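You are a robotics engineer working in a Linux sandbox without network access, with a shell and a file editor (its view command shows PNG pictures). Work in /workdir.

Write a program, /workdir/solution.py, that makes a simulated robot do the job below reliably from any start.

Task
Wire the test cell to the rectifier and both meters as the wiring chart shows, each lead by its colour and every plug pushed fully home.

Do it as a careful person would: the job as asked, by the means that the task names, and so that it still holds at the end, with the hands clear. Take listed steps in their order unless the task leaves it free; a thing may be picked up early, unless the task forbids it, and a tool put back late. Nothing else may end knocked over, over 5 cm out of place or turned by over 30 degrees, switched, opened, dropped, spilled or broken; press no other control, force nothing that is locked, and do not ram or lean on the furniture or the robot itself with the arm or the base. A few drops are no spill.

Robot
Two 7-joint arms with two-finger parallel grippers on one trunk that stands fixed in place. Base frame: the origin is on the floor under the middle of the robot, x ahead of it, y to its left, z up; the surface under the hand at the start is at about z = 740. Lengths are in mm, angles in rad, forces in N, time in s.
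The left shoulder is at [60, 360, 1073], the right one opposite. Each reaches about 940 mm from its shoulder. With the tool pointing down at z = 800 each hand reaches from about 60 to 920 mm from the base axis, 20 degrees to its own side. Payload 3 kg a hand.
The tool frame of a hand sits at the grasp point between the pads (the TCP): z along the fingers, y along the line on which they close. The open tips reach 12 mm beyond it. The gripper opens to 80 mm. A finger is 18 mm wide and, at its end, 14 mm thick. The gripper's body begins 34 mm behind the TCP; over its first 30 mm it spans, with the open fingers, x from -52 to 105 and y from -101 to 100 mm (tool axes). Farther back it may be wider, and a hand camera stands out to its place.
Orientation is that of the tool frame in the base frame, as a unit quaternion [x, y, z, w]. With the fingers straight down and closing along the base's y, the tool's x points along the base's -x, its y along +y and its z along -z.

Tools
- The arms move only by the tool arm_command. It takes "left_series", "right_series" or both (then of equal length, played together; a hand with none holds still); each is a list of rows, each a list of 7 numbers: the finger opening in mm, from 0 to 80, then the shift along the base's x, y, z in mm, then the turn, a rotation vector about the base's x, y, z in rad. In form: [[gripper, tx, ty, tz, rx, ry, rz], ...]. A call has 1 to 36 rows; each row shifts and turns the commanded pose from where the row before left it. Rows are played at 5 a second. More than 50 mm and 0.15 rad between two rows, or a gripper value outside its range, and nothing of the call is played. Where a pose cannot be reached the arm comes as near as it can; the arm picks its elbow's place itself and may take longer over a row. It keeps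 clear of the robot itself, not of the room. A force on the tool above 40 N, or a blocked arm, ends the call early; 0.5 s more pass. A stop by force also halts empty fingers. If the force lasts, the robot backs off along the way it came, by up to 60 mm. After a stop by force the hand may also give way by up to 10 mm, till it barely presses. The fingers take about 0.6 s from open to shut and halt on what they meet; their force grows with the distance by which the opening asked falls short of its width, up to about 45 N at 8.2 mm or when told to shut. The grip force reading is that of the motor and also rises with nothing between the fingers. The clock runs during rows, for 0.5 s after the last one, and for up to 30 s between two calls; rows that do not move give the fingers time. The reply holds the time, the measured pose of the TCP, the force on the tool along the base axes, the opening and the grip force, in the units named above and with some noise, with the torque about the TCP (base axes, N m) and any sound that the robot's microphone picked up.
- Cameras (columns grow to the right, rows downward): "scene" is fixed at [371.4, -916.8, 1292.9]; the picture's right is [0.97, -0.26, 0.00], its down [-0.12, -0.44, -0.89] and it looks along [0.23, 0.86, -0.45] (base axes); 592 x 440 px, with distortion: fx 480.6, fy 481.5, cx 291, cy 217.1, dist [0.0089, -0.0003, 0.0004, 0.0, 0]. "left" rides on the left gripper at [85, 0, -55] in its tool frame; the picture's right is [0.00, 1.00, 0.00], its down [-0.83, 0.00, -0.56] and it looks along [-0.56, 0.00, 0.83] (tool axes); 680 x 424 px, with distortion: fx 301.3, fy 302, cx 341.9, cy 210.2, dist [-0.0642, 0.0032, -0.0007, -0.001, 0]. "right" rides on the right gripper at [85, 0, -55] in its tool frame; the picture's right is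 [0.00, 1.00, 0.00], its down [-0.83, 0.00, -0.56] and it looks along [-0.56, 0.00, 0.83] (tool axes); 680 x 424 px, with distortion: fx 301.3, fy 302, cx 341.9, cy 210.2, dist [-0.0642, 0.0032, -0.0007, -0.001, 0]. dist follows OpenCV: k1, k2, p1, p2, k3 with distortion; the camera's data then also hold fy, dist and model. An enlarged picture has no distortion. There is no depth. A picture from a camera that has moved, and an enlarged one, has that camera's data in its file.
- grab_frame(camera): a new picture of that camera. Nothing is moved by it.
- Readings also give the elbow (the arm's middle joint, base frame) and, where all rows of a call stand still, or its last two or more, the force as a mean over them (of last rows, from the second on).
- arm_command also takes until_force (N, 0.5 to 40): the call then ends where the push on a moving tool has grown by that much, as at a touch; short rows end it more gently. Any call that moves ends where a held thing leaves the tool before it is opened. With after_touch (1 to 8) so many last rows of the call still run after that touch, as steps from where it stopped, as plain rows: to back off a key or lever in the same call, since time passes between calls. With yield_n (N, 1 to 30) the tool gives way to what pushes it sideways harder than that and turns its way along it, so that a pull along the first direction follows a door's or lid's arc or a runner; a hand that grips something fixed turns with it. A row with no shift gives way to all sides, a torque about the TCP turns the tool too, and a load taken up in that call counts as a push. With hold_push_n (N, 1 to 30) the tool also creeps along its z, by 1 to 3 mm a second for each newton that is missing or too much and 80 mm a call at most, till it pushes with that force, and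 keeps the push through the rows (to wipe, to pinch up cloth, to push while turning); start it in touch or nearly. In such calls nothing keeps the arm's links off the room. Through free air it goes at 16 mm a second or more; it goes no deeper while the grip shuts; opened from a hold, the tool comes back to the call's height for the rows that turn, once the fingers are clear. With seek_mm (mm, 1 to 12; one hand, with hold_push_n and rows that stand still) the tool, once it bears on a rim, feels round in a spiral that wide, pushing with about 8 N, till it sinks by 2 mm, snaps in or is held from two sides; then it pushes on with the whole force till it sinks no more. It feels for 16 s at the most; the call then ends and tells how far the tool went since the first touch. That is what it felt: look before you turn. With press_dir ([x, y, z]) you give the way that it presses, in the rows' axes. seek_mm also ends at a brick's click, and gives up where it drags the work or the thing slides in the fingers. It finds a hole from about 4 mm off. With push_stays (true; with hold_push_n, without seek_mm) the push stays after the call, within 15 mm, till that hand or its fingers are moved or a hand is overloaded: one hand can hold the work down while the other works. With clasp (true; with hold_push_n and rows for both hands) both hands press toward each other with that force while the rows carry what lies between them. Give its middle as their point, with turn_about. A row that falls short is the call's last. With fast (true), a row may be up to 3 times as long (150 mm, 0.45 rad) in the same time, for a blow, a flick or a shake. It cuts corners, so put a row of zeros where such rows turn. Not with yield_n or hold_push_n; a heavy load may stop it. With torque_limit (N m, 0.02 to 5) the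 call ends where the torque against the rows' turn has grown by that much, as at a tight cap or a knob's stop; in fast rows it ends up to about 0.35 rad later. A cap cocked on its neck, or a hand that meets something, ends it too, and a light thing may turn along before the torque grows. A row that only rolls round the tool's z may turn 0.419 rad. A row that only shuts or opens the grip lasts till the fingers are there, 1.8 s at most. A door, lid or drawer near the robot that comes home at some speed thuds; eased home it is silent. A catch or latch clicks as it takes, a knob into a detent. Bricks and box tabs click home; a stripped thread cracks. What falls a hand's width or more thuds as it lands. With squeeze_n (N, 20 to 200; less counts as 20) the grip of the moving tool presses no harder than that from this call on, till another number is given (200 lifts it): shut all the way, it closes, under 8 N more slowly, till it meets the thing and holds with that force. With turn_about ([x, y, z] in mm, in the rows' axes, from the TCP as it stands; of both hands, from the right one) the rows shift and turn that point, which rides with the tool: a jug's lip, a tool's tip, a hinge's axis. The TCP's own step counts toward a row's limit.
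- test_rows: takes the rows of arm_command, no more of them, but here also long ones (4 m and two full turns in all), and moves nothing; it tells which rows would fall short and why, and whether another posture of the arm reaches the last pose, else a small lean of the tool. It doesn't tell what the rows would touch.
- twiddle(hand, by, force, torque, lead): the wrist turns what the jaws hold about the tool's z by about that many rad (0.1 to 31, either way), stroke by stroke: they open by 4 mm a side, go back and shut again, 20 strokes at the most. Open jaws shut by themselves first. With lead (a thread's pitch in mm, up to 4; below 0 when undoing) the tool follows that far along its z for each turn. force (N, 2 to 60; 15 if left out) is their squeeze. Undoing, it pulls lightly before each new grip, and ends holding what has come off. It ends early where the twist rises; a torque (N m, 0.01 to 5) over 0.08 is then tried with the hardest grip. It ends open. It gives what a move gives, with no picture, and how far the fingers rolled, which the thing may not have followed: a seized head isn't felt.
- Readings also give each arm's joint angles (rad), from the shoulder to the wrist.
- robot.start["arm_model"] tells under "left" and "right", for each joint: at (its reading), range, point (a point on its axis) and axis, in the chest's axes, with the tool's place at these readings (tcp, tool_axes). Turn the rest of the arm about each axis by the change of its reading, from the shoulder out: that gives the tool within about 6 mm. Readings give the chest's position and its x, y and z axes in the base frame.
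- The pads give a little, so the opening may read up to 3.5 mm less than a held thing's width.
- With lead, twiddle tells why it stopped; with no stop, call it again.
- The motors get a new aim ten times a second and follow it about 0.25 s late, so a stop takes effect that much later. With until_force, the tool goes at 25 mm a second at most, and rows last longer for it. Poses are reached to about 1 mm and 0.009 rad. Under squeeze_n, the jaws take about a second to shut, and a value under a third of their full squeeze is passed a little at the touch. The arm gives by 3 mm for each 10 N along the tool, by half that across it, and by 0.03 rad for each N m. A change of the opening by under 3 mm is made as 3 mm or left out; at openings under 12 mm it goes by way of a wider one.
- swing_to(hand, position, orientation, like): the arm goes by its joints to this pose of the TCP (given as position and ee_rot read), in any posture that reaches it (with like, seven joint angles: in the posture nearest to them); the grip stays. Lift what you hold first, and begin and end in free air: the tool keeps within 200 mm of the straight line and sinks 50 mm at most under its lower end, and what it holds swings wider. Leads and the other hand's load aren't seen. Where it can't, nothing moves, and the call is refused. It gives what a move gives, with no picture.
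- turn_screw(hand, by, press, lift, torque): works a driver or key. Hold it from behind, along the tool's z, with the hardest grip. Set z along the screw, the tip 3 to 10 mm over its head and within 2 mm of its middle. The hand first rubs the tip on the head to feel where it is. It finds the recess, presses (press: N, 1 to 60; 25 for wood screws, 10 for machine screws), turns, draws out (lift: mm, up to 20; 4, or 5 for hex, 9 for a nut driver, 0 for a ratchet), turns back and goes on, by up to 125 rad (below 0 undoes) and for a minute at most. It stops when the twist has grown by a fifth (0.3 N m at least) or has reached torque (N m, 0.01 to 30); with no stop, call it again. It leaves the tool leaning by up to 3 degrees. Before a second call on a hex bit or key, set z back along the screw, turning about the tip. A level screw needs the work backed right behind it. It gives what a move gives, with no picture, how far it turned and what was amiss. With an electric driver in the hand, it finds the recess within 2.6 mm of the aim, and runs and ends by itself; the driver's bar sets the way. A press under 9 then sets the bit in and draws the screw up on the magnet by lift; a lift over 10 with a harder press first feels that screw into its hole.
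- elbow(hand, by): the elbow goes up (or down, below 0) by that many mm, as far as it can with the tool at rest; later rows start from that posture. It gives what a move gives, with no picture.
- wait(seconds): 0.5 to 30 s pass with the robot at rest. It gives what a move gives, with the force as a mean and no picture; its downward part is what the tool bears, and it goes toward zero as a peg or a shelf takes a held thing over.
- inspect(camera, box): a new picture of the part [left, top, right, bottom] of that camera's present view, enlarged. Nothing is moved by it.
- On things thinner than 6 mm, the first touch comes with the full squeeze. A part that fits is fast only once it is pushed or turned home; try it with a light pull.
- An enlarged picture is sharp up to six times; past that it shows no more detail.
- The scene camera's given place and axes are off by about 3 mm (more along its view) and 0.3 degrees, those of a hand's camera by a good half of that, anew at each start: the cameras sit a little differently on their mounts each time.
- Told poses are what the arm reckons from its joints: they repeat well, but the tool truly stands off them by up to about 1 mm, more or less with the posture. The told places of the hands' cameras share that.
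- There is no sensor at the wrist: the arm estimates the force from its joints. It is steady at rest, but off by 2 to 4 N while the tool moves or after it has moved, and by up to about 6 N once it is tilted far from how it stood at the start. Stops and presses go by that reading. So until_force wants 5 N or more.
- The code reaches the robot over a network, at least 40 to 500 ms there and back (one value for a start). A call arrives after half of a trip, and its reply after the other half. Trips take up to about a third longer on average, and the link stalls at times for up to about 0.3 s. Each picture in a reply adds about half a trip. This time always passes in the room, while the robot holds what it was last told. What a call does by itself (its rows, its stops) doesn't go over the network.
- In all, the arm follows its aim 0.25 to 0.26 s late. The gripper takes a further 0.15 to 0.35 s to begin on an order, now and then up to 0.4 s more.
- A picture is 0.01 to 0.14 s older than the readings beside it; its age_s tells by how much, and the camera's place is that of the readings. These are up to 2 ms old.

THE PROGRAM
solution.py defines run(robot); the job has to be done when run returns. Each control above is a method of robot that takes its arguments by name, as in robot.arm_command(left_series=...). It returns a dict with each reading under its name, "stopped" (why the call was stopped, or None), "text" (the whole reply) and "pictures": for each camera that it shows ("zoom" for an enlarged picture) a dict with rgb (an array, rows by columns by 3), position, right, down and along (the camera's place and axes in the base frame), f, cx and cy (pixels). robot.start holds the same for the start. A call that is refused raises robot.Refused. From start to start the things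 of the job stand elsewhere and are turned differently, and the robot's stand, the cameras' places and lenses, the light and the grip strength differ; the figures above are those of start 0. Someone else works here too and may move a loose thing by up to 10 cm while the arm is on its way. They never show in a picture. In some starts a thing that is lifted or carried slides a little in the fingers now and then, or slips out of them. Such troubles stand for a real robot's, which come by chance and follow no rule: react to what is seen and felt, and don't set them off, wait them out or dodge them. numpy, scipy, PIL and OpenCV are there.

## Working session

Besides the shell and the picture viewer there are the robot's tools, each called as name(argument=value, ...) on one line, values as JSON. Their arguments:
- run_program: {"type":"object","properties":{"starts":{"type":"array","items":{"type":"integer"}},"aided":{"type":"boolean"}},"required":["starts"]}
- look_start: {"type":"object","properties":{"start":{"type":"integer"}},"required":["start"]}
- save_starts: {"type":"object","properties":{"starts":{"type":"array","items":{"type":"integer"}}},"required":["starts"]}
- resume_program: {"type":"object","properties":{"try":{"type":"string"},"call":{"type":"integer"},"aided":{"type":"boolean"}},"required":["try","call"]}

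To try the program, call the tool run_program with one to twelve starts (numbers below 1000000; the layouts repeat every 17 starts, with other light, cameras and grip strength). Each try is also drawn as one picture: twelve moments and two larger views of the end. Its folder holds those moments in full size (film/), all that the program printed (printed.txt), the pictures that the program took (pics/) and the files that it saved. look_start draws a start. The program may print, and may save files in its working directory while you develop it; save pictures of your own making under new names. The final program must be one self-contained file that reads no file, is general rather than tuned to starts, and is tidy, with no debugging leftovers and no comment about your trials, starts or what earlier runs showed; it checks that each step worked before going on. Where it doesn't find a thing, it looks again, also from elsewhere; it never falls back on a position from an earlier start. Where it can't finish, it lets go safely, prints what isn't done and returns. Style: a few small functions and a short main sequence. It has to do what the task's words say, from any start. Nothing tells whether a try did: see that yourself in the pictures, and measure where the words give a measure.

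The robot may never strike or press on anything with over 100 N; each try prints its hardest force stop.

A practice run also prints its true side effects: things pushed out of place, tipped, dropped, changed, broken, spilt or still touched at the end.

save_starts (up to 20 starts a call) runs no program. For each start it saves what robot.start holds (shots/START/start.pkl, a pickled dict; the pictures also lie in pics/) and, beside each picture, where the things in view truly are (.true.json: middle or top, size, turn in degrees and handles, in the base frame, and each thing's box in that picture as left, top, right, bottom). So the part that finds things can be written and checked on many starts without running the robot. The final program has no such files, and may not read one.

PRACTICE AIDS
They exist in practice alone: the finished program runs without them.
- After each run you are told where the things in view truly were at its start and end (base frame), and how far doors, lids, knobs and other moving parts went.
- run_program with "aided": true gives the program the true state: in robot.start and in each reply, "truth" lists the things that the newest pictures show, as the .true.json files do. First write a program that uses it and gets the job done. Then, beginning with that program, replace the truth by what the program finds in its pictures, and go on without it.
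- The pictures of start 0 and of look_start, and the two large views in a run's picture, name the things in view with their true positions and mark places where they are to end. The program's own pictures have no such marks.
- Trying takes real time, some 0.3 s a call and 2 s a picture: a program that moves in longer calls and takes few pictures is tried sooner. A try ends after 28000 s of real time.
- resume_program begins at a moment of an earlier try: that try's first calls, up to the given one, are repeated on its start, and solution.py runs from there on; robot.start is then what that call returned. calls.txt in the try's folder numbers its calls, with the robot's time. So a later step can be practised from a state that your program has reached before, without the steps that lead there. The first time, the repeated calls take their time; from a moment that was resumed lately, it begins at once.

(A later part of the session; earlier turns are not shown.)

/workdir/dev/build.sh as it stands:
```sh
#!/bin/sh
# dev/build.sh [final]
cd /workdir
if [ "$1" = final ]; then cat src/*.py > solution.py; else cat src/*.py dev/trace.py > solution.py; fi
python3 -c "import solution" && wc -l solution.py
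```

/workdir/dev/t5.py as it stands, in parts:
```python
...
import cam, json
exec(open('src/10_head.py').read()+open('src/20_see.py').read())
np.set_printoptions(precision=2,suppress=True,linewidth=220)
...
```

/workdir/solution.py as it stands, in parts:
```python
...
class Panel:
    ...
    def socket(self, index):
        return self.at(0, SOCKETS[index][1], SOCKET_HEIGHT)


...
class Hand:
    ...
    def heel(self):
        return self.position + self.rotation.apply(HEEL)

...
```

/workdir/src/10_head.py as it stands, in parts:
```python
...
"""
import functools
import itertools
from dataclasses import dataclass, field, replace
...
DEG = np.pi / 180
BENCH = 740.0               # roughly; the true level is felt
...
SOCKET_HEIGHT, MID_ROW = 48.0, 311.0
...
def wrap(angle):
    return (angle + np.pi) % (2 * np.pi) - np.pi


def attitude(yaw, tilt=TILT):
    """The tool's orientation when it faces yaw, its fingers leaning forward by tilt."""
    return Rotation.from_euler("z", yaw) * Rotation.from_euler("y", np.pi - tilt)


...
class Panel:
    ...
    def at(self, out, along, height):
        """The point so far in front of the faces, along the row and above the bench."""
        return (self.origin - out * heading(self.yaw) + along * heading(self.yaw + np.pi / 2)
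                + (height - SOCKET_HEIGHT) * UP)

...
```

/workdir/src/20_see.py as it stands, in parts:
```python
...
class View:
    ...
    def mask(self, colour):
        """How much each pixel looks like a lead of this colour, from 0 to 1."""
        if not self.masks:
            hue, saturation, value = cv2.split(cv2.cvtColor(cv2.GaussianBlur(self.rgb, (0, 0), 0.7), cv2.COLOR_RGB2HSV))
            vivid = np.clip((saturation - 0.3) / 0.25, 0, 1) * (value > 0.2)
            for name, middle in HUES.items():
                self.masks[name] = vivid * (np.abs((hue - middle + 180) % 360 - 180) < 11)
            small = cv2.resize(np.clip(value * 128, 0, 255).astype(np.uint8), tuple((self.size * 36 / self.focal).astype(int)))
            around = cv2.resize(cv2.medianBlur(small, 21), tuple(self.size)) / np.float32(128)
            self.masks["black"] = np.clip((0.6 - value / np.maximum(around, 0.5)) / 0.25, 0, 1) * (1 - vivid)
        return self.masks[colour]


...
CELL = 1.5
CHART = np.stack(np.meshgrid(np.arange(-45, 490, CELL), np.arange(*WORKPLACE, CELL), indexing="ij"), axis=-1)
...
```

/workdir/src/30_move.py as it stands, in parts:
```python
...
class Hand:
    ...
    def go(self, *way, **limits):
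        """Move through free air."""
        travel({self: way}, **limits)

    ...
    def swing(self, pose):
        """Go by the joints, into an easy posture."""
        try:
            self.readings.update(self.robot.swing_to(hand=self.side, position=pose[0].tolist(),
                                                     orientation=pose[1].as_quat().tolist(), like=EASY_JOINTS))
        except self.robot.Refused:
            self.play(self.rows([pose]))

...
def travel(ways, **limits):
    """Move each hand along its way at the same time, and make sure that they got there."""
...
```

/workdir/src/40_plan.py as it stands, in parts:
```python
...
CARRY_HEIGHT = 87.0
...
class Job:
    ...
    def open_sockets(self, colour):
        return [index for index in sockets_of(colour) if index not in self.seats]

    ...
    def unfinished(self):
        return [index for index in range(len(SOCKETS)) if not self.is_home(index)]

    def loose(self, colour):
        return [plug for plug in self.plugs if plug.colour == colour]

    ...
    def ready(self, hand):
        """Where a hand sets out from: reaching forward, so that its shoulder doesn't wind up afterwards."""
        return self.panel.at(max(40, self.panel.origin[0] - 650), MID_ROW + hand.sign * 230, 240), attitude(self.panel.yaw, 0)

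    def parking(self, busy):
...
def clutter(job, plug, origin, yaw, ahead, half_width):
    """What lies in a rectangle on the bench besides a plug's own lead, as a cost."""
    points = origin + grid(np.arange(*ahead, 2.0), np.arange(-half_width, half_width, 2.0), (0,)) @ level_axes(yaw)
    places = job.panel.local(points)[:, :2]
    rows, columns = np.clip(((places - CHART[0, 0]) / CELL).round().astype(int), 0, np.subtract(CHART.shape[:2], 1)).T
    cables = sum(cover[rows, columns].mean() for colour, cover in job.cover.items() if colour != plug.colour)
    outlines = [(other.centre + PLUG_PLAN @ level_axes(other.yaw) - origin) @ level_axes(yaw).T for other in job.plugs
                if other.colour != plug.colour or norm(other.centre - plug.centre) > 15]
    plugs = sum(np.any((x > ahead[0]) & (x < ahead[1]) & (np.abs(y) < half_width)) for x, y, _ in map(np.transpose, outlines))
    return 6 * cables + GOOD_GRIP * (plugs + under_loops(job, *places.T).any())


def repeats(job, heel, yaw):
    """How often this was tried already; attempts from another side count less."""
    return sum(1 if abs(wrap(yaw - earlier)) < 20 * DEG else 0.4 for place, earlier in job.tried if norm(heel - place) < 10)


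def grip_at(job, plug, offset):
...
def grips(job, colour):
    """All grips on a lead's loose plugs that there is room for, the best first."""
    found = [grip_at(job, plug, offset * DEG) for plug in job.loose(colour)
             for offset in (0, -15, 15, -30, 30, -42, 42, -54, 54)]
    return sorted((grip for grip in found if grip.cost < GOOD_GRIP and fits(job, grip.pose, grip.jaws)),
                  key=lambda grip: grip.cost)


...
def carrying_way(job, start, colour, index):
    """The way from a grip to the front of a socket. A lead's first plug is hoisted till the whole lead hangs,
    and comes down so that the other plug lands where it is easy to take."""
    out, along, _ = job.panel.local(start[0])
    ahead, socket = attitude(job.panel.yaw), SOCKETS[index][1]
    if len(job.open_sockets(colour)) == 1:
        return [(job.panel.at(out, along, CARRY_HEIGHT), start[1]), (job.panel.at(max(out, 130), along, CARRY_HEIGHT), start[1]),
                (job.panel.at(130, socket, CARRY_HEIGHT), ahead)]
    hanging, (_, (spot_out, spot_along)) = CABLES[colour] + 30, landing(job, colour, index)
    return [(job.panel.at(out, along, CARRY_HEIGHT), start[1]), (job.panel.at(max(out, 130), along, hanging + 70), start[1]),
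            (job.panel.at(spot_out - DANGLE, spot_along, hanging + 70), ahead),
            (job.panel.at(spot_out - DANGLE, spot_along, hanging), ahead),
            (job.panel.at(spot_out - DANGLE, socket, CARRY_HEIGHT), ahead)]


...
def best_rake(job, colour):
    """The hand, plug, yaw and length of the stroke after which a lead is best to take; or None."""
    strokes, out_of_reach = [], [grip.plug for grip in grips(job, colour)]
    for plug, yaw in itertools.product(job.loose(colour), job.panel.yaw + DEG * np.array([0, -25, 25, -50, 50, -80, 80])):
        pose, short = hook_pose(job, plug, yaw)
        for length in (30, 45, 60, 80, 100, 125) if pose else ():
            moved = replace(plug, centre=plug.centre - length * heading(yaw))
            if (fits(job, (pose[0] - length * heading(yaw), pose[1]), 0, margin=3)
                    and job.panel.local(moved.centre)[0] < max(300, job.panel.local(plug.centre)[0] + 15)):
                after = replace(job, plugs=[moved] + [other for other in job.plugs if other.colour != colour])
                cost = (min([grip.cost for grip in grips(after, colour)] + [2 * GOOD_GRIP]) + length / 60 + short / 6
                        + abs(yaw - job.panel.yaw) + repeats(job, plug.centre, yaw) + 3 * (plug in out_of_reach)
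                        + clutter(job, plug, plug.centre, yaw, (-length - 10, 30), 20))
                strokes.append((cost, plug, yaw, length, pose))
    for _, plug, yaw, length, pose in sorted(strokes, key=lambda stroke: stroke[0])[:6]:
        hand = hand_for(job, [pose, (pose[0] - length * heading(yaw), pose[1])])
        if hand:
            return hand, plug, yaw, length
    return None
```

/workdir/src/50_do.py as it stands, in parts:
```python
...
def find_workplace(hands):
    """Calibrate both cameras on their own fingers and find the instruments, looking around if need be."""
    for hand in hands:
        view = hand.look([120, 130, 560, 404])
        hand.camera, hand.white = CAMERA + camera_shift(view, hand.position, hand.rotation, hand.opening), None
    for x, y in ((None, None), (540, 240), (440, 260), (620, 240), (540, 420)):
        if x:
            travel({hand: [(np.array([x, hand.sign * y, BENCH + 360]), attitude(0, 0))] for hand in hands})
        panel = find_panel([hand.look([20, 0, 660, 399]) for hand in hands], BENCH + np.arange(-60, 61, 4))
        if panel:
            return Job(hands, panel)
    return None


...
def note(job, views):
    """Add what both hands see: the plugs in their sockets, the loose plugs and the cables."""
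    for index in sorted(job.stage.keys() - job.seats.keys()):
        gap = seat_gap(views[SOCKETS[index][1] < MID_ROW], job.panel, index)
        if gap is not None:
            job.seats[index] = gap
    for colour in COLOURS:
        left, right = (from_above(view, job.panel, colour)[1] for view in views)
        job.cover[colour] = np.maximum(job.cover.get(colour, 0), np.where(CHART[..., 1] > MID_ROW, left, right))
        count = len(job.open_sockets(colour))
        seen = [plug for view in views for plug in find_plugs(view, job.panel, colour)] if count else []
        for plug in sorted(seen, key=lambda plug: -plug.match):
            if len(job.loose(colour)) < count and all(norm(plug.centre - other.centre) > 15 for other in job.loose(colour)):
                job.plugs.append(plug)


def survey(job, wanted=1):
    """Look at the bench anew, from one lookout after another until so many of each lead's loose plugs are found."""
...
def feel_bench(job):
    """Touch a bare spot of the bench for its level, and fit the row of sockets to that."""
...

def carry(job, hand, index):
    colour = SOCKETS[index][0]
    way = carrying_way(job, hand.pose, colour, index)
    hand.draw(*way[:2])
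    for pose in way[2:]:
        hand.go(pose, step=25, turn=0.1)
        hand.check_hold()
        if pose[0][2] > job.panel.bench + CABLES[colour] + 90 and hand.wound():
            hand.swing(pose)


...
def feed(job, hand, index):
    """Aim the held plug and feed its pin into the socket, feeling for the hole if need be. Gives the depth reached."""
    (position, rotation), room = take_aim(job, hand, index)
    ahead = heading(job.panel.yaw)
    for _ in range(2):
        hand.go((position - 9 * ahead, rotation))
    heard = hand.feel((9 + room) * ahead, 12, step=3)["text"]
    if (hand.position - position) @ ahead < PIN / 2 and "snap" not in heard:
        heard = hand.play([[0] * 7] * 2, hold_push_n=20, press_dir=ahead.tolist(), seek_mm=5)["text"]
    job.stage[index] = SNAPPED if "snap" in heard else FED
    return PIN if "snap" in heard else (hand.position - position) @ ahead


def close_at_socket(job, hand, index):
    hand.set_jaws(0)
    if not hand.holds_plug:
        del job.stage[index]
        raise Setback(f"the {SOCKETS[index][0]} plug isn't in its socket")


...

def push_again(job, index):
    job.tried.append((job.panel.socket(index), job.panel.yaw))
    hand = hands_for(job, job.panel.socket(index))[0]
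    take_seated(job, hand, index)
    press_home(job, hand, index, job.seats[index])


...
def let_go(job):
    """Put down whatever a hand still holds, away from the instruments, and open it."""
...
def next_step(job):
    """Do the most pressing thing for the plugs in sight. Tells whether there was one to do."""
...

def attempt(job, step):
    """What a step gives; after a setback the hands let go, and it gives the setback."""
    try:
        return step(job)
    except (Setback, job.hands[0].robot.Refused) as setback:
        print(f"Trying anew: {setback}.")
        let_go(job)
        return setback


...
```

```bash
cd /workdir && python3 - <<'E'
def sub(path, old, new):
    s=open(path).read(); assert s.count(old)==1,(path,old,s.count(old)); open(path,'w').write(s.replace(old,new))
H,M,P,D,S='src/10_head.py','src/30_move.py','src/40_plan.py','src/50_do.py','src/20_see.py'
sub(H,"import functools\n","import contextlib\nimport functools\n")
sub(D,'''    for x, y in ((None, None), (540, 240), (440, 260), (620, 240), (540, 420)):
        if x:
            travel({hand: [(np.array([x, hand.sign * y, BENCH + 360]), attitude(0, 0))] for hand in hands})
''','''    for place in (None, (540, 240), (440, 260), (620, 240), (540, 420)):
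        for hand in hands if place else ():
            hand.swing((np.array([place[0], hand.sign * place[1], BENCH + 360]), attitude(0, 0)))
''')
s=open(D).read(); a=s.index('def attempt'); b=s.index('def run')
open(D,'w').write(s[:a]+'''@contextlib.contextmanager
def recovery(job):
    """After a setback the hands let go, and the work goes on."""
    try:
        yield
    except (Setback, job.hands[0].robot.Refused) as setback:
        print(f"Trying anew: {setback}.")
        let_go(job)


def wire(job):
    for _ in range(3):
        with recovery(job):
            feel_bench(job)
            break
    survey(job)
    idle = 0
    for _ in range(45):
        if idle > 2 or not job.unfinished():
            return
        with recovery(job):
            idle = 0 if next_step(job) else idle + 1
        survey(job, wanted=2 if idle else 1)


'''+s[b:])
sub(D,'''    for _ in range(2):
        hand.go((position - 9 * ahead, rotation))
''','''    for _ in range(2):      # the second move takes up what the first one missed
        hand.go((position - 9 * ahead, rotation))
''')
sub(D,'''            if len(job.loose(colour)) < count and all(norm(plug.centre - other.centre) > 15 for other in job.loose(colour)):
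''','''            known = job.loose(colour)
            if len(known) < count and all(norm(plug.centre - other.centre) > 15 for other in known):
''')
sub(D,'''def carry(job, hand, index):
''','''def carry(job, hand, index):
    """Bring the held plug in front of a socket; a wound-up arm unwinds while the lead hangs free."""
''')
sub(D,'''def close_at_socket(job, hand, index):
''','''def close_at_socket(job, hand, index):
    """Shut the jaws on the plug in a socket; if they meet none, that socket is open again."""
''')
sub(D,'''def push_again(job, index):
''','''def push_again(job, index):
    """Go back to a plug that isn't known to be home."""
''')
sub(S,'''            small = cv2.resize(np.clip(value * 128, 0, 255).astype(np.uint8), tuple((self.size * 36 / self.focal).astype(int)))
''','''            grey = np.clip(value * 128, 0, 255).astype(np.uint8)
            small = cv2.resize(grey, tuple((self.size * 36 / self.focal).astype(int)))
''')
sub(S,'''            hue, saturation, value = cv2.split(cv2.cvtColor(cv2.GaussianBlur(self.rgb, (0, 0), 0.7), cv2.COLOR_RGB2HSV))
''','''            smooth = cv2.GaussianBlur(self.rgb, (0, 0), 0.7)
            hue, saturation, value = cv2.split(cv2.cvtColor(smooth, cv2.COLOR_RGB2HSV))
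''')
sub(P,'''        return self.panel.at(max(40, self.panel.origin[0] - 650), MID_ROW + hand.sign * 230, 240), attitude(self.panel.yaw, 0)
''','''        out = max(40, self.panel.origin[0] - 650)
        return self.panel.at(out, MID_ROW + hand.sign * 230, 240), attitude(self.panel.yaw, 0)
''')
sub(P,'''    rows, columns = np.clip(((places - CHART[0, 0]) / CELL).round().astype(int), 0, np.subtract(CHART.shape[:2], 1)).T
''','''    cells = ((places - CHART[0, 0]) / CELL).round().astype(int)
    rows, columns = np.clip(cells, 0, np.subtract(CHART.shape[:2], 1)).T
''')
sub(P,'''    plugs = sum(np.any((x > ahead[0]) & (x < ahead[1]) & (np.abs(y) < half_width)) for x, y, _ in map(np.transpose, outlines))
''','''    plugs = sum(np.any((x > ahead[0]) & (x < ahead[1]) & (np.abs(y) < half_width))
                for x, y, _ in map(np.transpose, outlines))
''')
sub(P,'''    return sum(1 if abs(wrap(yaw - earlier)) < 20 * DEG else 0.4 for place, earlier in job.tried if norm(heel - place) < 10)
''','''    return sum(1 if abs(wrap(yaw - earlier)) < 20 * DEG else 0.4
               for place, earlier in job.tried if norm(heel - place) < 10)
''')
sub(P,'''    if len(job.open_sockets(colour)) == 1:
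        return [(job.panel.at(out, along, CARRY_HEIGHT), start[1]), (job.panel.at(max(out, 130), along, CARRY_HEIGHT), start[1]),
                (job.panel.at(130, socket, CARRY_HEIGHT), ahead)]
''','''    lifted = job.panel.at(out, along, CARRY_HEIGHT), start[1]
    if len(job.open_sockets(colour)) == 1:
        return [lifted, (job.panel.at(max(out, 130), along, CARRY_HEIGHT), start[1]),
                (job.panel.at(130, socket, CARRY_HEIGHT), ahead)]
''')
sub(P,'''    return [(job.panel.at(out, along, CARRY_HEIGHT), start[1]), (job.panel.at(max(out, 130), along, hanging + 70), start[1]),
''','''    return [lifted, (job.panel.at(max(out, 130), along, hanging + 70), start[1]),
''')
sub(P,'''    for plug, yaw in itertools.product(job.loose(colour), job.panel.yaw + DEG * np.array([0, -25, 25, -50, 50, -80, 80])):
''','''    yaws = job.panel.yaw + DEG * np.array([0, -25, 25, -50, 50, -80, 80])
    for plug, yaw in itertools.product(job.loose(colour), yaws):
''')
E
sed -i 's/\bCHART\b/BENCH_MAP/g' src/*.py; sh dev/build.sh final; awk 'length>120{print FNR": "$0}' solution.py; python3 - <<'E'
import ast,re
s=open('/workdir/solution.py').read(); t=ast.parse(s)
names={n.name for n in ast.walk(t) if isinstance(n,(ast.FunctionDef,ast.ClassDef))}|{n.id for n in ast.walk(t) if isinstance(n,ast.Name) and isinstance(n.ctx,ast.Store)}|{a.asname or a.name for n in ast.walk(t) if isinstance(n,(ast.Import,ast.ImportFrom)) for a in n.names}
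print('used once:',[n for n in names if len(re.findall(r'\b'+n+r'\b',s))<2])
import builtins
loads={n.id for n in ast.walk(t) if isinstance(n,ast.Name) and isinstance(n.ctx,ast.Load)}
args={n.arg for n in ast.walk(t) if isinstance(n,ast.arg)}
print('undefined:',loads-names-args-set(dir(builtins)))
print([17*k+l for k,l in zip(range(300,900,31),(0,5,9,14,6,16,2,11,15,8,12,7,1,3,4,10,13))])
E
grep -n "open(\|truth\|pickle" solution.py
```

```text
1047 solution.py
683:     options = sorted(itertools.product(grips(job, colour), sockets), key=lambda option: option[0].cost + extra[option[1]]
used once: ['run']
undefined: {'setback'}
[5100, 5632, 6163, 6695, 7214, 7751, 8264, 8800, 9331, 9851, 10382, 10904, 11425, 11954, 12482, 13015, 13545]
```

```bash
cd /workdir && python3 - <<'E'
def sub(path, old, new):
    s=open(path).read(); assert s.count(old)==1,(path,old,s.count(old)); open(path,'w').write(s.replace(old,new))
sub('src/40_plan.py','''    options = sorted(itertools.product(grips(job, colour), sockets), key=lambda option: option[0].cost + extra[option[1]]
                     + abs(option[0].heel[1] - job.panel.socket(option[1])[1]) / 400)
    for grip, index in options[:10]:
''','''
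    def cost(option):
        grip, index = option
        return grip.cost + extra[index] + abs(grip.heel[1] - job.panel.socket(index)[1]) / 400

    for grip, index in sorted(itertools.product(grips(job, colour), sockets), key=cost)[:10]:
''')
E
sh dev/build.sh final; md5sum solution.py
```

```text
1050 solution.py
97606468776fb7a2bcc41c7e1c8497ab  solution.py
```

run_program(starts=[5100,5632,6163,6695,7214,7751,8264,8800,9331])

```text
start 5100: the program ran to its end; ended at 772 s after 423 calls; force stops 0; side effects: none; picture: runs/016_start5100/film.png
truly, at the start (base frame, mm): black lead middle [646.0, 122.0, 743.0]; black plug middle [644.0, 399.0, 746.0], turned 93.0 degrees; black plug middle [650.0, -155.0, 746.0], turned 91.0 degrees; yellow lead middle [598.0, -240.0, 743.0]; yellow plug middle [546.0, -39.0, 746.0], turned 105.0 degrees; yellow plug middle [649.0, -440.0, 746.0], turned 172.0 degrees; orange lead middle [594.0, 76.0, 743.0]; orange plug middle [602.0, 253.0, 746.0], turned 18.0 degrees; orange plug middle [586.0, -100.0, 746.0], turned 156.0 degrees; blue lead middle [723.0, -279.0, 743.0]; blue plug middle [707.0, -113.0, 746.0], turned 115.0 degrees; blue plug middle [739.0, -445.0, 746.0], turned 67.0 degrees; red lead middle [682.0, 154.0, 743.0]; red plug middle [705.0, 319.0, 746.0], turned 79.0 degrees; red plug middle [667.0, -13.0, 746.0], turned 118.0 degrees
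truly, at the end (base frame, mm): black lead middle [622.0, 98.0, 759.0]; black plug middle [730.0, 285.0, 788.0], turned -29.0 degrees; black plug middle [730.0, -86.0, 788.0], turned -121.0 degrees; yellow lead middle [630.0, -240.0, 763.0]; yellow plug middle [730.0, -337.0, 788.0], turned -32.0 degrees; yellow plug middle [730.0, -144.0, 788.0], turned 143.0 degrees; orange lead middle [637.0, 14.0, 764.0]; orange plug middle [730.0, 53.0, 788.0], turned 58.0 degrees; orange plug middle [730.0, -28.0, 788.0], turned -105.0 degrees; blue lead middle [641.0, -245.0, 766.0]; blue plug middle [730.0, -202.0, 788.0], turned 30.0 degrees; blue plug middle [730.0, -283.0, 788.0], turned -120.0 degrees; red lead middle [642.0, 156.0, 766.0]; red plug middle [730.0, 205.0, 788.0], turned 73.0 degrees; red plug middle [730.0, 107.0, 788.0], turned -95.0 degrees
All ten plugs are home.

start 5632: the program ran to its end; ended at 662 s after 431 calls; force stops 0; side effects: none; picture: runs/016_start5632/film.png
truly, at the start (base frame, mm): black lead middle [642.0, -56.0, 743.0]; black plug middle [604.0, 205.0, 746.0], turned 1.0 degrees; black plug middle [728.0, -307.0, 746.0], turned 29.0 degrees; yellow lead middle [592.0, -157.0, 743.0]; yellow plug middle [578.0, 49.0, 746.0], turned 160.0 degrees; yellow plug middle [609.0, -364.0, 746.0], turned 101.0 degrees; orange lead middle [687.0, 107.0, 743.0]; orange plug middle [647.0, 280.0, 746.0], turned 64.0 degrees; orange plug middle [724.0, -66.0, 746.0], turned 122.0 degrees; blue lead middle [649.0, -86.0, 744.0]; blue plug middle [680.0, 78.0, 746.0], turned 107.0 degrees; blue plug middle [641.0, -252.0, 746.0], turned -22.0 degrees; red lead middle [747.0, 233.0, 743.0]; red plug middle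 [739.0, 400.0, 746.0], turned -77.0 degrees; red plug middle [755.0, 66.0, 746.0], turned -158.0 degrees
truly, at the end (base frame, mm): black lead middle [673.0, 150.0, 760.0]; black plug middle [780.0, 335.0, 788.0], turned 83.0 degrees; black plug middle [780.0, -36.0, 788.0], turned -86.0 degrees; yellow lead middle [681.0, -186.0, 766.0]; yellow plug middle [780.0, -287.0, 788.0], turned 90.0 degrees; yellow plug middle [780.0, -94.0, 788.0], turned 90.0 degrees; orange lead middle [688.0, 59.0, 764.0]; orange plug middle [780.0, 103.0, 788.0], turned -41.0 degrees; orange plug middle [780.0, 22.0, 788.0], turned -141.0 degrees; blue lead middle [692.0, -194.0, 765.0]; blue plug middle [780.0, -233.0, 788.0], turned 68.0 degrees; blue plug middle [780.0, -152.0, 788.0], turned 100.0 degrees; red lead middle [693.0, 205.0, 767.0]; red plug middle [780.0, 157.0, 788.0], turned 31.0 degrees; red plug middle [780.0, 255.0, 788.0], turned 118.0 degrees
All ten plugs are home.

start 6163: the program ran to its end; ended at 851 s after 426 calls; force stops 0; side effects: none; picture: runs/016_start6163/film.png
truly, at the start (base frame, mm): black lead middle [514.0, 87.0, 743.0]; black plug middle [576.0, 357.0, 746.0], turned 84.0 degrees; black plug middle [449.0, -182.0, 746.0], turned 78.0 degrees; yellow lead middle [467.0, -173.0, 743.0]; yellow plug middle [511.0, 29.0, 746.0], turned 60.0 degrees; yellow plug middle [414.0, -373.0, 746.0], turned 85.0 degrees; orange lead middle [551.0, -6.0, 743.0]; orange plug middle [571.0, 170.0, 746.0], turned 14.0 degrees; orange plug middle [531.0, -182.0, 746.0], turned 152.0 degrees; blue lead middle [615.0, -96.0, 743.0]; blue plug middle [591.0, 69.0, 746.0], turned 179.0 degrees; blue plug middle [639.0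, -262.0, 746.0], turned 157.0 degrees; red lead middle [638.0, 184.0, 743.0]; red plug middle [645.0, 351.0, 746.0], turned -82.0 degrees; red plug middle [632.0, 17.0, 746.0], turned -163.0 degrees
truly, at the end (base frame, mm): black lead middle [573.0, 101.0, 759.0]; black plug middle [680.0, 285.0, 788.0], turned -72.0 degrees; black plug middle [680.0, -86.0, 788.0], turned 162.0 degrees; yellow lead middle [580.0, -238.0, 762.0]; yellow plug middle [680.0, -144.0, 788.0], turned -59.0 degrees; yellow plug middle [680.0, -337.0, 788.0], turned 138.0 degrees; orange lead middle [588.0, 11.0, 761.0]; orange plug middle [680.0, -28.0, 788.0], turned 70.0 degrees; orange plug middle [680.0, 53.0, 788.0], turned 121.0 degrees; blue lead middle [592.0, -245.0, 766.0]; blue plug middle [680.0, -283.0, 788.0], turned -78.0 degrees; blue plug middle [680.0, -202.0, 788.0], turned -113.0 degrees; red lead middle [592.0, 155.0, 767.0]; red plug middle [680.0, 205.0, 788.0], turned -64.0 degrees; red plug middle [680.0, 107.0, 788.0], turned -109.0 degrees
All ten plugs are home.

start 6695: the program ran to its end; ended at 568 s after 330 calls; force stops 0; side effects: none; picture: runs/016_start6695/film.png
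truly, at the start (base frame, mm): black lead middle [537.0, -12.0, 743.0]; black plug middle [513.0, 264.0, 746.0], turned 98.0 degrees; black plug middle [560.0, -288.0, 746.0], turned 106.0 degrees; yellow lead middle [604.0, 23.0, 743.0]; yellow plug middle [597.0, 230.0, 746.0], turned 92.0 degrees; yellow plug middle [612.0, -184.0, 746.0], turned 159.0 degrees; orange lead middle [699.0, 69.0, 743.0]; orange plug middle [690.0, 246.0, 746.0], turned 24.0 degrees; orange plug middle [707.0, -108.0, 746.0], turned 161.0 degrees; blue lead middle [674.0, -146.0, 743.0]; blue plug middle [664.0, 20.0, 746.0], turned 174.0 degrees; blue plug middle [684.0, -313.0, 746.0], turned 152.0 degrees; red lead middle [743.0, 157.0, 743.0]; red plug middle [742.0, 324.0, 746.0], turned -79.0 degrees; red plug middle [745.0, -10.0, 746.0], turned -160.0 degrees
truly, at the end (base frame, mm): black lead middle [673.0, 151.0, 759.0]; black plug middle [780.0, 335.0, 788.0], turned -63.0 degrees; black plug middle [780.0, -36.0, 788.0], turned 97.0 degrees; yellow lead middle [680.0, -191.0, 763.0]; yellow plug middle [780.0, -287.0, 788.0], turned 74.0 degrees; yellow plug middle [780.0, -94.0, 788.0], turned -104.0 degrees; orange lead middle [687.0, 61.0, 764.0]; orange plug middle [780.0, 103.0, 788.0], turned -70.0 degrees; orange plug middle [780.0, 22.0, 788.0], turned -101.0 degrees; blue lead middle [691.0, -194.0, 766.0]; blue plug middle [780.0, -152.0, 788.0], turned 79.0 degrees; blue plug middle [780.0, -233.0, 788.0], turned 108.0 degrees; red lead middle [692.0, 204.0, 767.0]; red plug middle [780.0, 157.0, 788.0], turned -62.0 degrees; red plug middle [780.0, 255.0, 788.0], turned -130.0 degrees
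All ten plugs are home.

start 7214: the program ran to its end; ended at 602 s after 341 calls; force stops 0; side effects: none; picture: runs/016_start7214/film.png
truly, at the start (base frame, mm): black lead middle [515.0, 92.0, 743.0]; black plug middle [564.0, 365.0, 746.0], turned 82.0 degrees; black plug middle [465.0, -180.0, 746.0], turned 93.0 degrees; yellow lead middle [556.0, -116.0, 743.0]; yellow plug middle [579.0, 90.0, 746.0], turned 84.0 degrees; yellow plug middle [532.0, -322.0, 746.0], turned 151.0 degrees; orange lead middle [543.0, 55.0, 743.0]; orange plug middle [557.0, 232.0, 746.0], turned 16.0 degrees; orange plug middle [529.0, -121.0, 746.0], turned 154.0 degrees; blue lead middle [589.0, -239.0, 743.0]; blue plug middle [590.0, -72.0, 746.0], turned 171.0 degrees; blue plug middle [589.0, -406.0, 746.0], turned 148.0 degrees; red lead middle [620.0, 92.0, 743.0]; red plug middle [614.0, 259.0, 746.0], turned -78.0 degrees; red plug middle [626.0, -74.0, 746.0], turned -159.0 degrees
truly, at the end (base frame, mm): black lead middle [573.0, 100.0, 759.0]; black plug middle [680.0, 285.0, 788.0], turned -79.0 degrees; black plug middle [680.0, -86.0, 788.0], turned -78.0 degrees; yellow lead middle [580.0, -240.0, 762.0]; yellow plug middle [680.0, -144.0, 788.0], turned -61.0 degrees; yellow plug middle [680.0, -337.0, 788.0], turned -127.0 degrees; orange lead middle [587.0, 12.0, 764.0]; orange plug middle [680.0, 53.0, 788.0], turned -32.0 degrees; orange plug middle [680.0, -28.0, 788.0], turned -106.0 degrees; blue lead middle [592.0, -245.0, 767.0]; blue plug middle [680.0, -283.0, 788.0], turned 83.0 degrees; blue plug middle [680.0, -202.0, 788.0], turned -111.0 degrees; red lead middle [592.0, 154.0, 767.0]; red plug middle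 [680.0, 107.0, 788.0], turned 6.0 degrees; red plug middle [680.0, 205.0, 788.0], turned -126.0 degrees
All ten plugs are home.

start 7751: the program ran to its end; ended at 603 s after 344 calls; force stops 0; side effects: none; picture: runs/016_start7751/film.png
truly, at the start (base frame, mm): black lead middle [505.0, -28.0, 743.0]; black plug middle [508.0, 249.0, 746.0], turned 92.0 degrees; black plug middle [501.0, -305.0, 746.0], turned 100.0 degrees; yellow lead middle [599.0, 14.0, 743.0]; yellow plug middle [642.0, 216.0, 749.0], turned 166.0 degrees; yellow plug middle [557.0, -189.0, 746.0], turned -6.0 degrees; orange lead middle [552.0, 169.0, 743.0]; orange plug middle [534.0, 345.0, 746.0], turned 26.0 degrees; orange plug middle [570.0, -7.0, 746.0], turned 164.0 degrees; blue lead middle [636.0, -22.0, 743.0]; blue plug middle [680.0, 139.0, 746.0], turned 93.0 degrees; blue plug middle [608.0, -186.0, 746.0], turned 93.0 degrees; red lead middle [629.0, 175.0, 744.0]; red plug middle [653.0, 340.0, 746.0], turned -69.0 degrees; red plug middle [610.0, 9.0, 746.0], turned -110.0 degrees
truly, at the end (base frame, mm): black lead middle [623.0, 150.0, 760.0]; black plug middle [730.0, 335.0, 788.0], turned 80.0 degrees; black plug middle [730.0, -36.0, 788.0], turned -152.0 degrees; yellow lead middle [630.0, -191.0, 763.0]; yellow plug middle [730.0, -287.0, 788.0], turned -71.0 degrees; yellow plug middle [730.0, -94.0, 788.0], turned -110.0 degrees; orange lead middle [636.0, 62.0, 765.0]; orange plug middle [730.0, 22.0, 788.0], turned -77.0 degrees; orange plug middle [730.0, 103.0, 788.0], turned -103.0 degrees; blue lead middle [641.0, -194.0, 766.0]; blue plug middle [730.0, -152.0, 788.0], turned 65.0 degrees; blue plug middle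 [730.0, -233.0, 788.0], turned 137.0 degrees; red lead middle [642.0, 205.0, 767.0]; red plug middle [730.0, 255.0, 788.0], turned 30.0 degrees; red plug middle [730.0, 157.0, 788.0], turned -79.0 degrees
Trying anew: a pose was out of reach.
All ten plugs are home.

start 8264: the program ran to its end; ended at 556 s after 316 calls; force stops 0; side effects: none; picture: runs/016_start8264/film.png
truly, at the start (base frame, mm): black lead middle [493.0, 51.0, 743.0]; black plug middle [541.0, 324.0, 746.0], turned 83.0 degrees; black plug middle [446.0, -222.0, 746.0], turned 91.0 degrees; yellow lead middle [512.0, -77.0, 743.0]; yellow plug middle [533.0, 129.0, 746.0], turned 84.0 degrees; yellow plug middle [490.0, -283.0, 746.0], turned 151.0 degrees; orange lead middle [597.0, 37.0, 743.0]; orange plug middle [621.0, 212.0, 746.0], turned 13.0 degrees; orange plug middle [573.0, -138.0, 746.0], turned 151.0 degrees; blue lead middle [659.0, -96.0, 743.0]; blue plug middle [699.0, 66.0, 746.0], turned 157.0 degrees; blue plug middle [619.0, -258.0, 746.0], turned 135.0 degrees; red lead middle [673.0, 130.0, 743.0]; red plug middle [689.0, 296.0, 746.0], turned -85.0 degrees; red plug middle [658.0, -37.0, 746.0], turned -166.0 degrees
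truly, at the end (base frame, mm): black lead middle [622.0, 101.0, 760.0]; black plug middle [730.0, 285.0, 788.0], turned 75.0 degrees; black plug middle [730.0, -86.0, 788.0], turned 90.0 degrees; yellow lead middle [630.0, -241.0, 763.0]; yellow plug middle [730.0, -144.0, 788.0], turned -88.0 degrees; yellow plug middle [730.0, -337.0, 788.0], turned -137.0 degrees; orange lead middle [636.0, 12.0, 765.0]; orange plug middle [730.0, -28.0, 788.0], turned -78.0 degrees; orange plug middle [730.0, 53.0, 788.0], turned -106.0 degrees; blue lead middle [641.0, -244.0, 767.0]; blue plug middle [730.0, -283.0, 788.0], turned -90.0 degrees; blue plug middle [730.0, -202.0, 788.0], turned -127.0 degrees; red lead middle [643.0, 146.0, 767.0]; red plug middle [730.0, 205.0, 788.0], turned -90.0 degrees; red plug middle [730.0, 107.0, 788.0], turned -94.0 degrees
All ten plugs are home.

start 8800: the program ran to its end; ended at 692 s after 323 calls; force stops 0; side effects: none; picture: runs/016_start8800/film.png
truly, at the start (base frame, mm): black lead middle [456.0, 3.0, 743.0]; black plug middle [459.0, 280.0, 746.0], turned 93.0 degrees; black plug middle [453.0, -274.0, 746.0], turned 100.0 degrees; yellow lead middle [564.0, -38.0, 743.0]; yellow plug middle [590.0, 167.0, 746.0], turned 82.0 degrees; yellow plug middle [536.0, -243.0, 746.0], turned 91.0 degrees; orange lead middle [513.0, 50.0, 743.0]; orange plug middle [504.0, 227.0, 746.0], turned 24.0 degrees; orange plug middle [522.0, -127.0, 746.0], turned 161.0 degrees; blue lead middle [591.0, -166.0, 743.0]; blue plug middle [579.0, 1.0, 746.0], turned -168.0 degrees; blue plug middle [603.0, -332.0, 746.0], turned 125.0 degrees; red lead middle [607.0, 177.0, 743.0]; red plug middle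 [594.0, 343.0, 746.0], turned -90.0 degrees; red plug middle [611.0, 10.0, 746.0], turned -107.0 degrees
truly, at the end (base frame, mm): black lead middle [573.0, 100.0, 759.0]; black plug middle [680.0, 285.0, 788.0], turned 69.0 degrees; black plug middle [680.0, -86.0, 788.0], turned 117.0 degrees; yellow lead middle [580.0, -240.0, 762.0]; yellow plug middle [680.0, -144.0, 788.0], turned -32.0 degrees; yellow plug middle [680.0, -337.0, 788.0], turned -153.0 degrees; orange lead middle [587.0, 12.0, 765.0]; orange plug middle [680.0, 53.0, 788.0], turned 64.0 degrees; orange plug middle [680.0, -28.0, 788.0], turned -97.0 degrees; blue lead middle [591.0, -243.0, 766.0]; blue plug middle [680.0, -283.0, 788.0], turned -17.0 degrees; blue plug middle [680.0, -202.0, 788.0], turned 117.0 degrees; red lead middle [592.0, 155.0, 766.0]; red plug middle [680.0, 205.0, 788.0], turned 51.0 degrees; red plug middle [680.0, 107.0, 788.0], turned -119.0 degrees
All ten plugs are home.

start 9331: the program ran to its end; ended at 664 s after 326 calls; force stops 0; side effects: none; picture: runs/016_start9331/film.png
truly, at the start (base frame, mm): black lead middle [479.0, 93.0, 743.0]; black plug middle [531.0, 364.0, 746.0], turned 96.0 degrees; black plug middle [410.0, -175.0, 746.0], turned 111.0 degrees; yellow lead middle [495.0, -159.0, 743.0]; yellow plug middle [507.0, 48.0, 747.0], turned -94.0 degrees; yellow plug middle [489.0, -366.0, 746.0], turned 151.0 degrees; orange lead middle [481.0, 42.0, 744.0]; orange plug middle [429.0, 209.0, 746.0], turned 0.0 degrees; orange plug middle [548.0, -122.0, 746.0], turned 137.0 degrees; blue lead middle [563.0, -38.0, 743.0]; blue plug middle [571.0, 129.0, 746.0], turned 150.0 degrees; blue plug middle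 [556.0, -205.0, 746.0], turned 41.0 degrees; red lead middle [624.0, 156.0, 743.0]; red plug middle [605.0, 322.0, 746.0], turned -73.0 degrees; red plug middle [643.0, -10.0, 746.0], turned -154.0 degrees
truly, at the end (base frame, mm): black lead middle [573.0, 100.0, 759.0]; black plug middle [680.0, 285.0, 788.0], turned 15.0 degrees; black plug middle [680.0, -86.0, 788.0], turned 94.0 degrees; yellow lead middle [580.0, -240.0, 763.0]; yellow plug middle [680.0, -337.0, 788.0], turned -83.0 degrees; yellow plug middle [680.0, -144.0, 788.0], turned 102.0 degrees; orange lead middle [587.0, 12.0, 765.0]; orange plug middle [680.0, 53.0, 788.0], turned 74.0 degrees; orange plug middle [680.0, -28.0, 788.0], turned 105.0 degrees; blue lead middle [591.0, -244.0, 767.0]; blue plug middle [680.0, -283.0, 788.0], turned -36.0 degrees; blue plug middle [680.0, -202.0, 788.0], turned -134.0 degrees; red lead middle [592.0, 155.0, 766.0]; red plug middle [680.0, 205.0, 788.0], turned 88.0 degrees; red plug middle [680.0, 107.0, 788.0], turned -107.0 degrees
All ten plugs are home.
```

```bash
cd /workdir && md5sum solution.py && ls runs | tail -3 && ls runs/016_start7751 && head -5 runs/016_start7751/calls.txt | cut -c1-200
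```

```text
97606468776fb7a2bcc41c7e1c8497ab  solution.py
016_start8264
016_start8800
016_start9331
calls.txt
film
film.png
pics
printed.txt
solution.py
1 0.1 s inspect
2 0.5 s inspect
3 0.8 s inspect
4 1.1 s inspect
5 2.6 s swing_to
```

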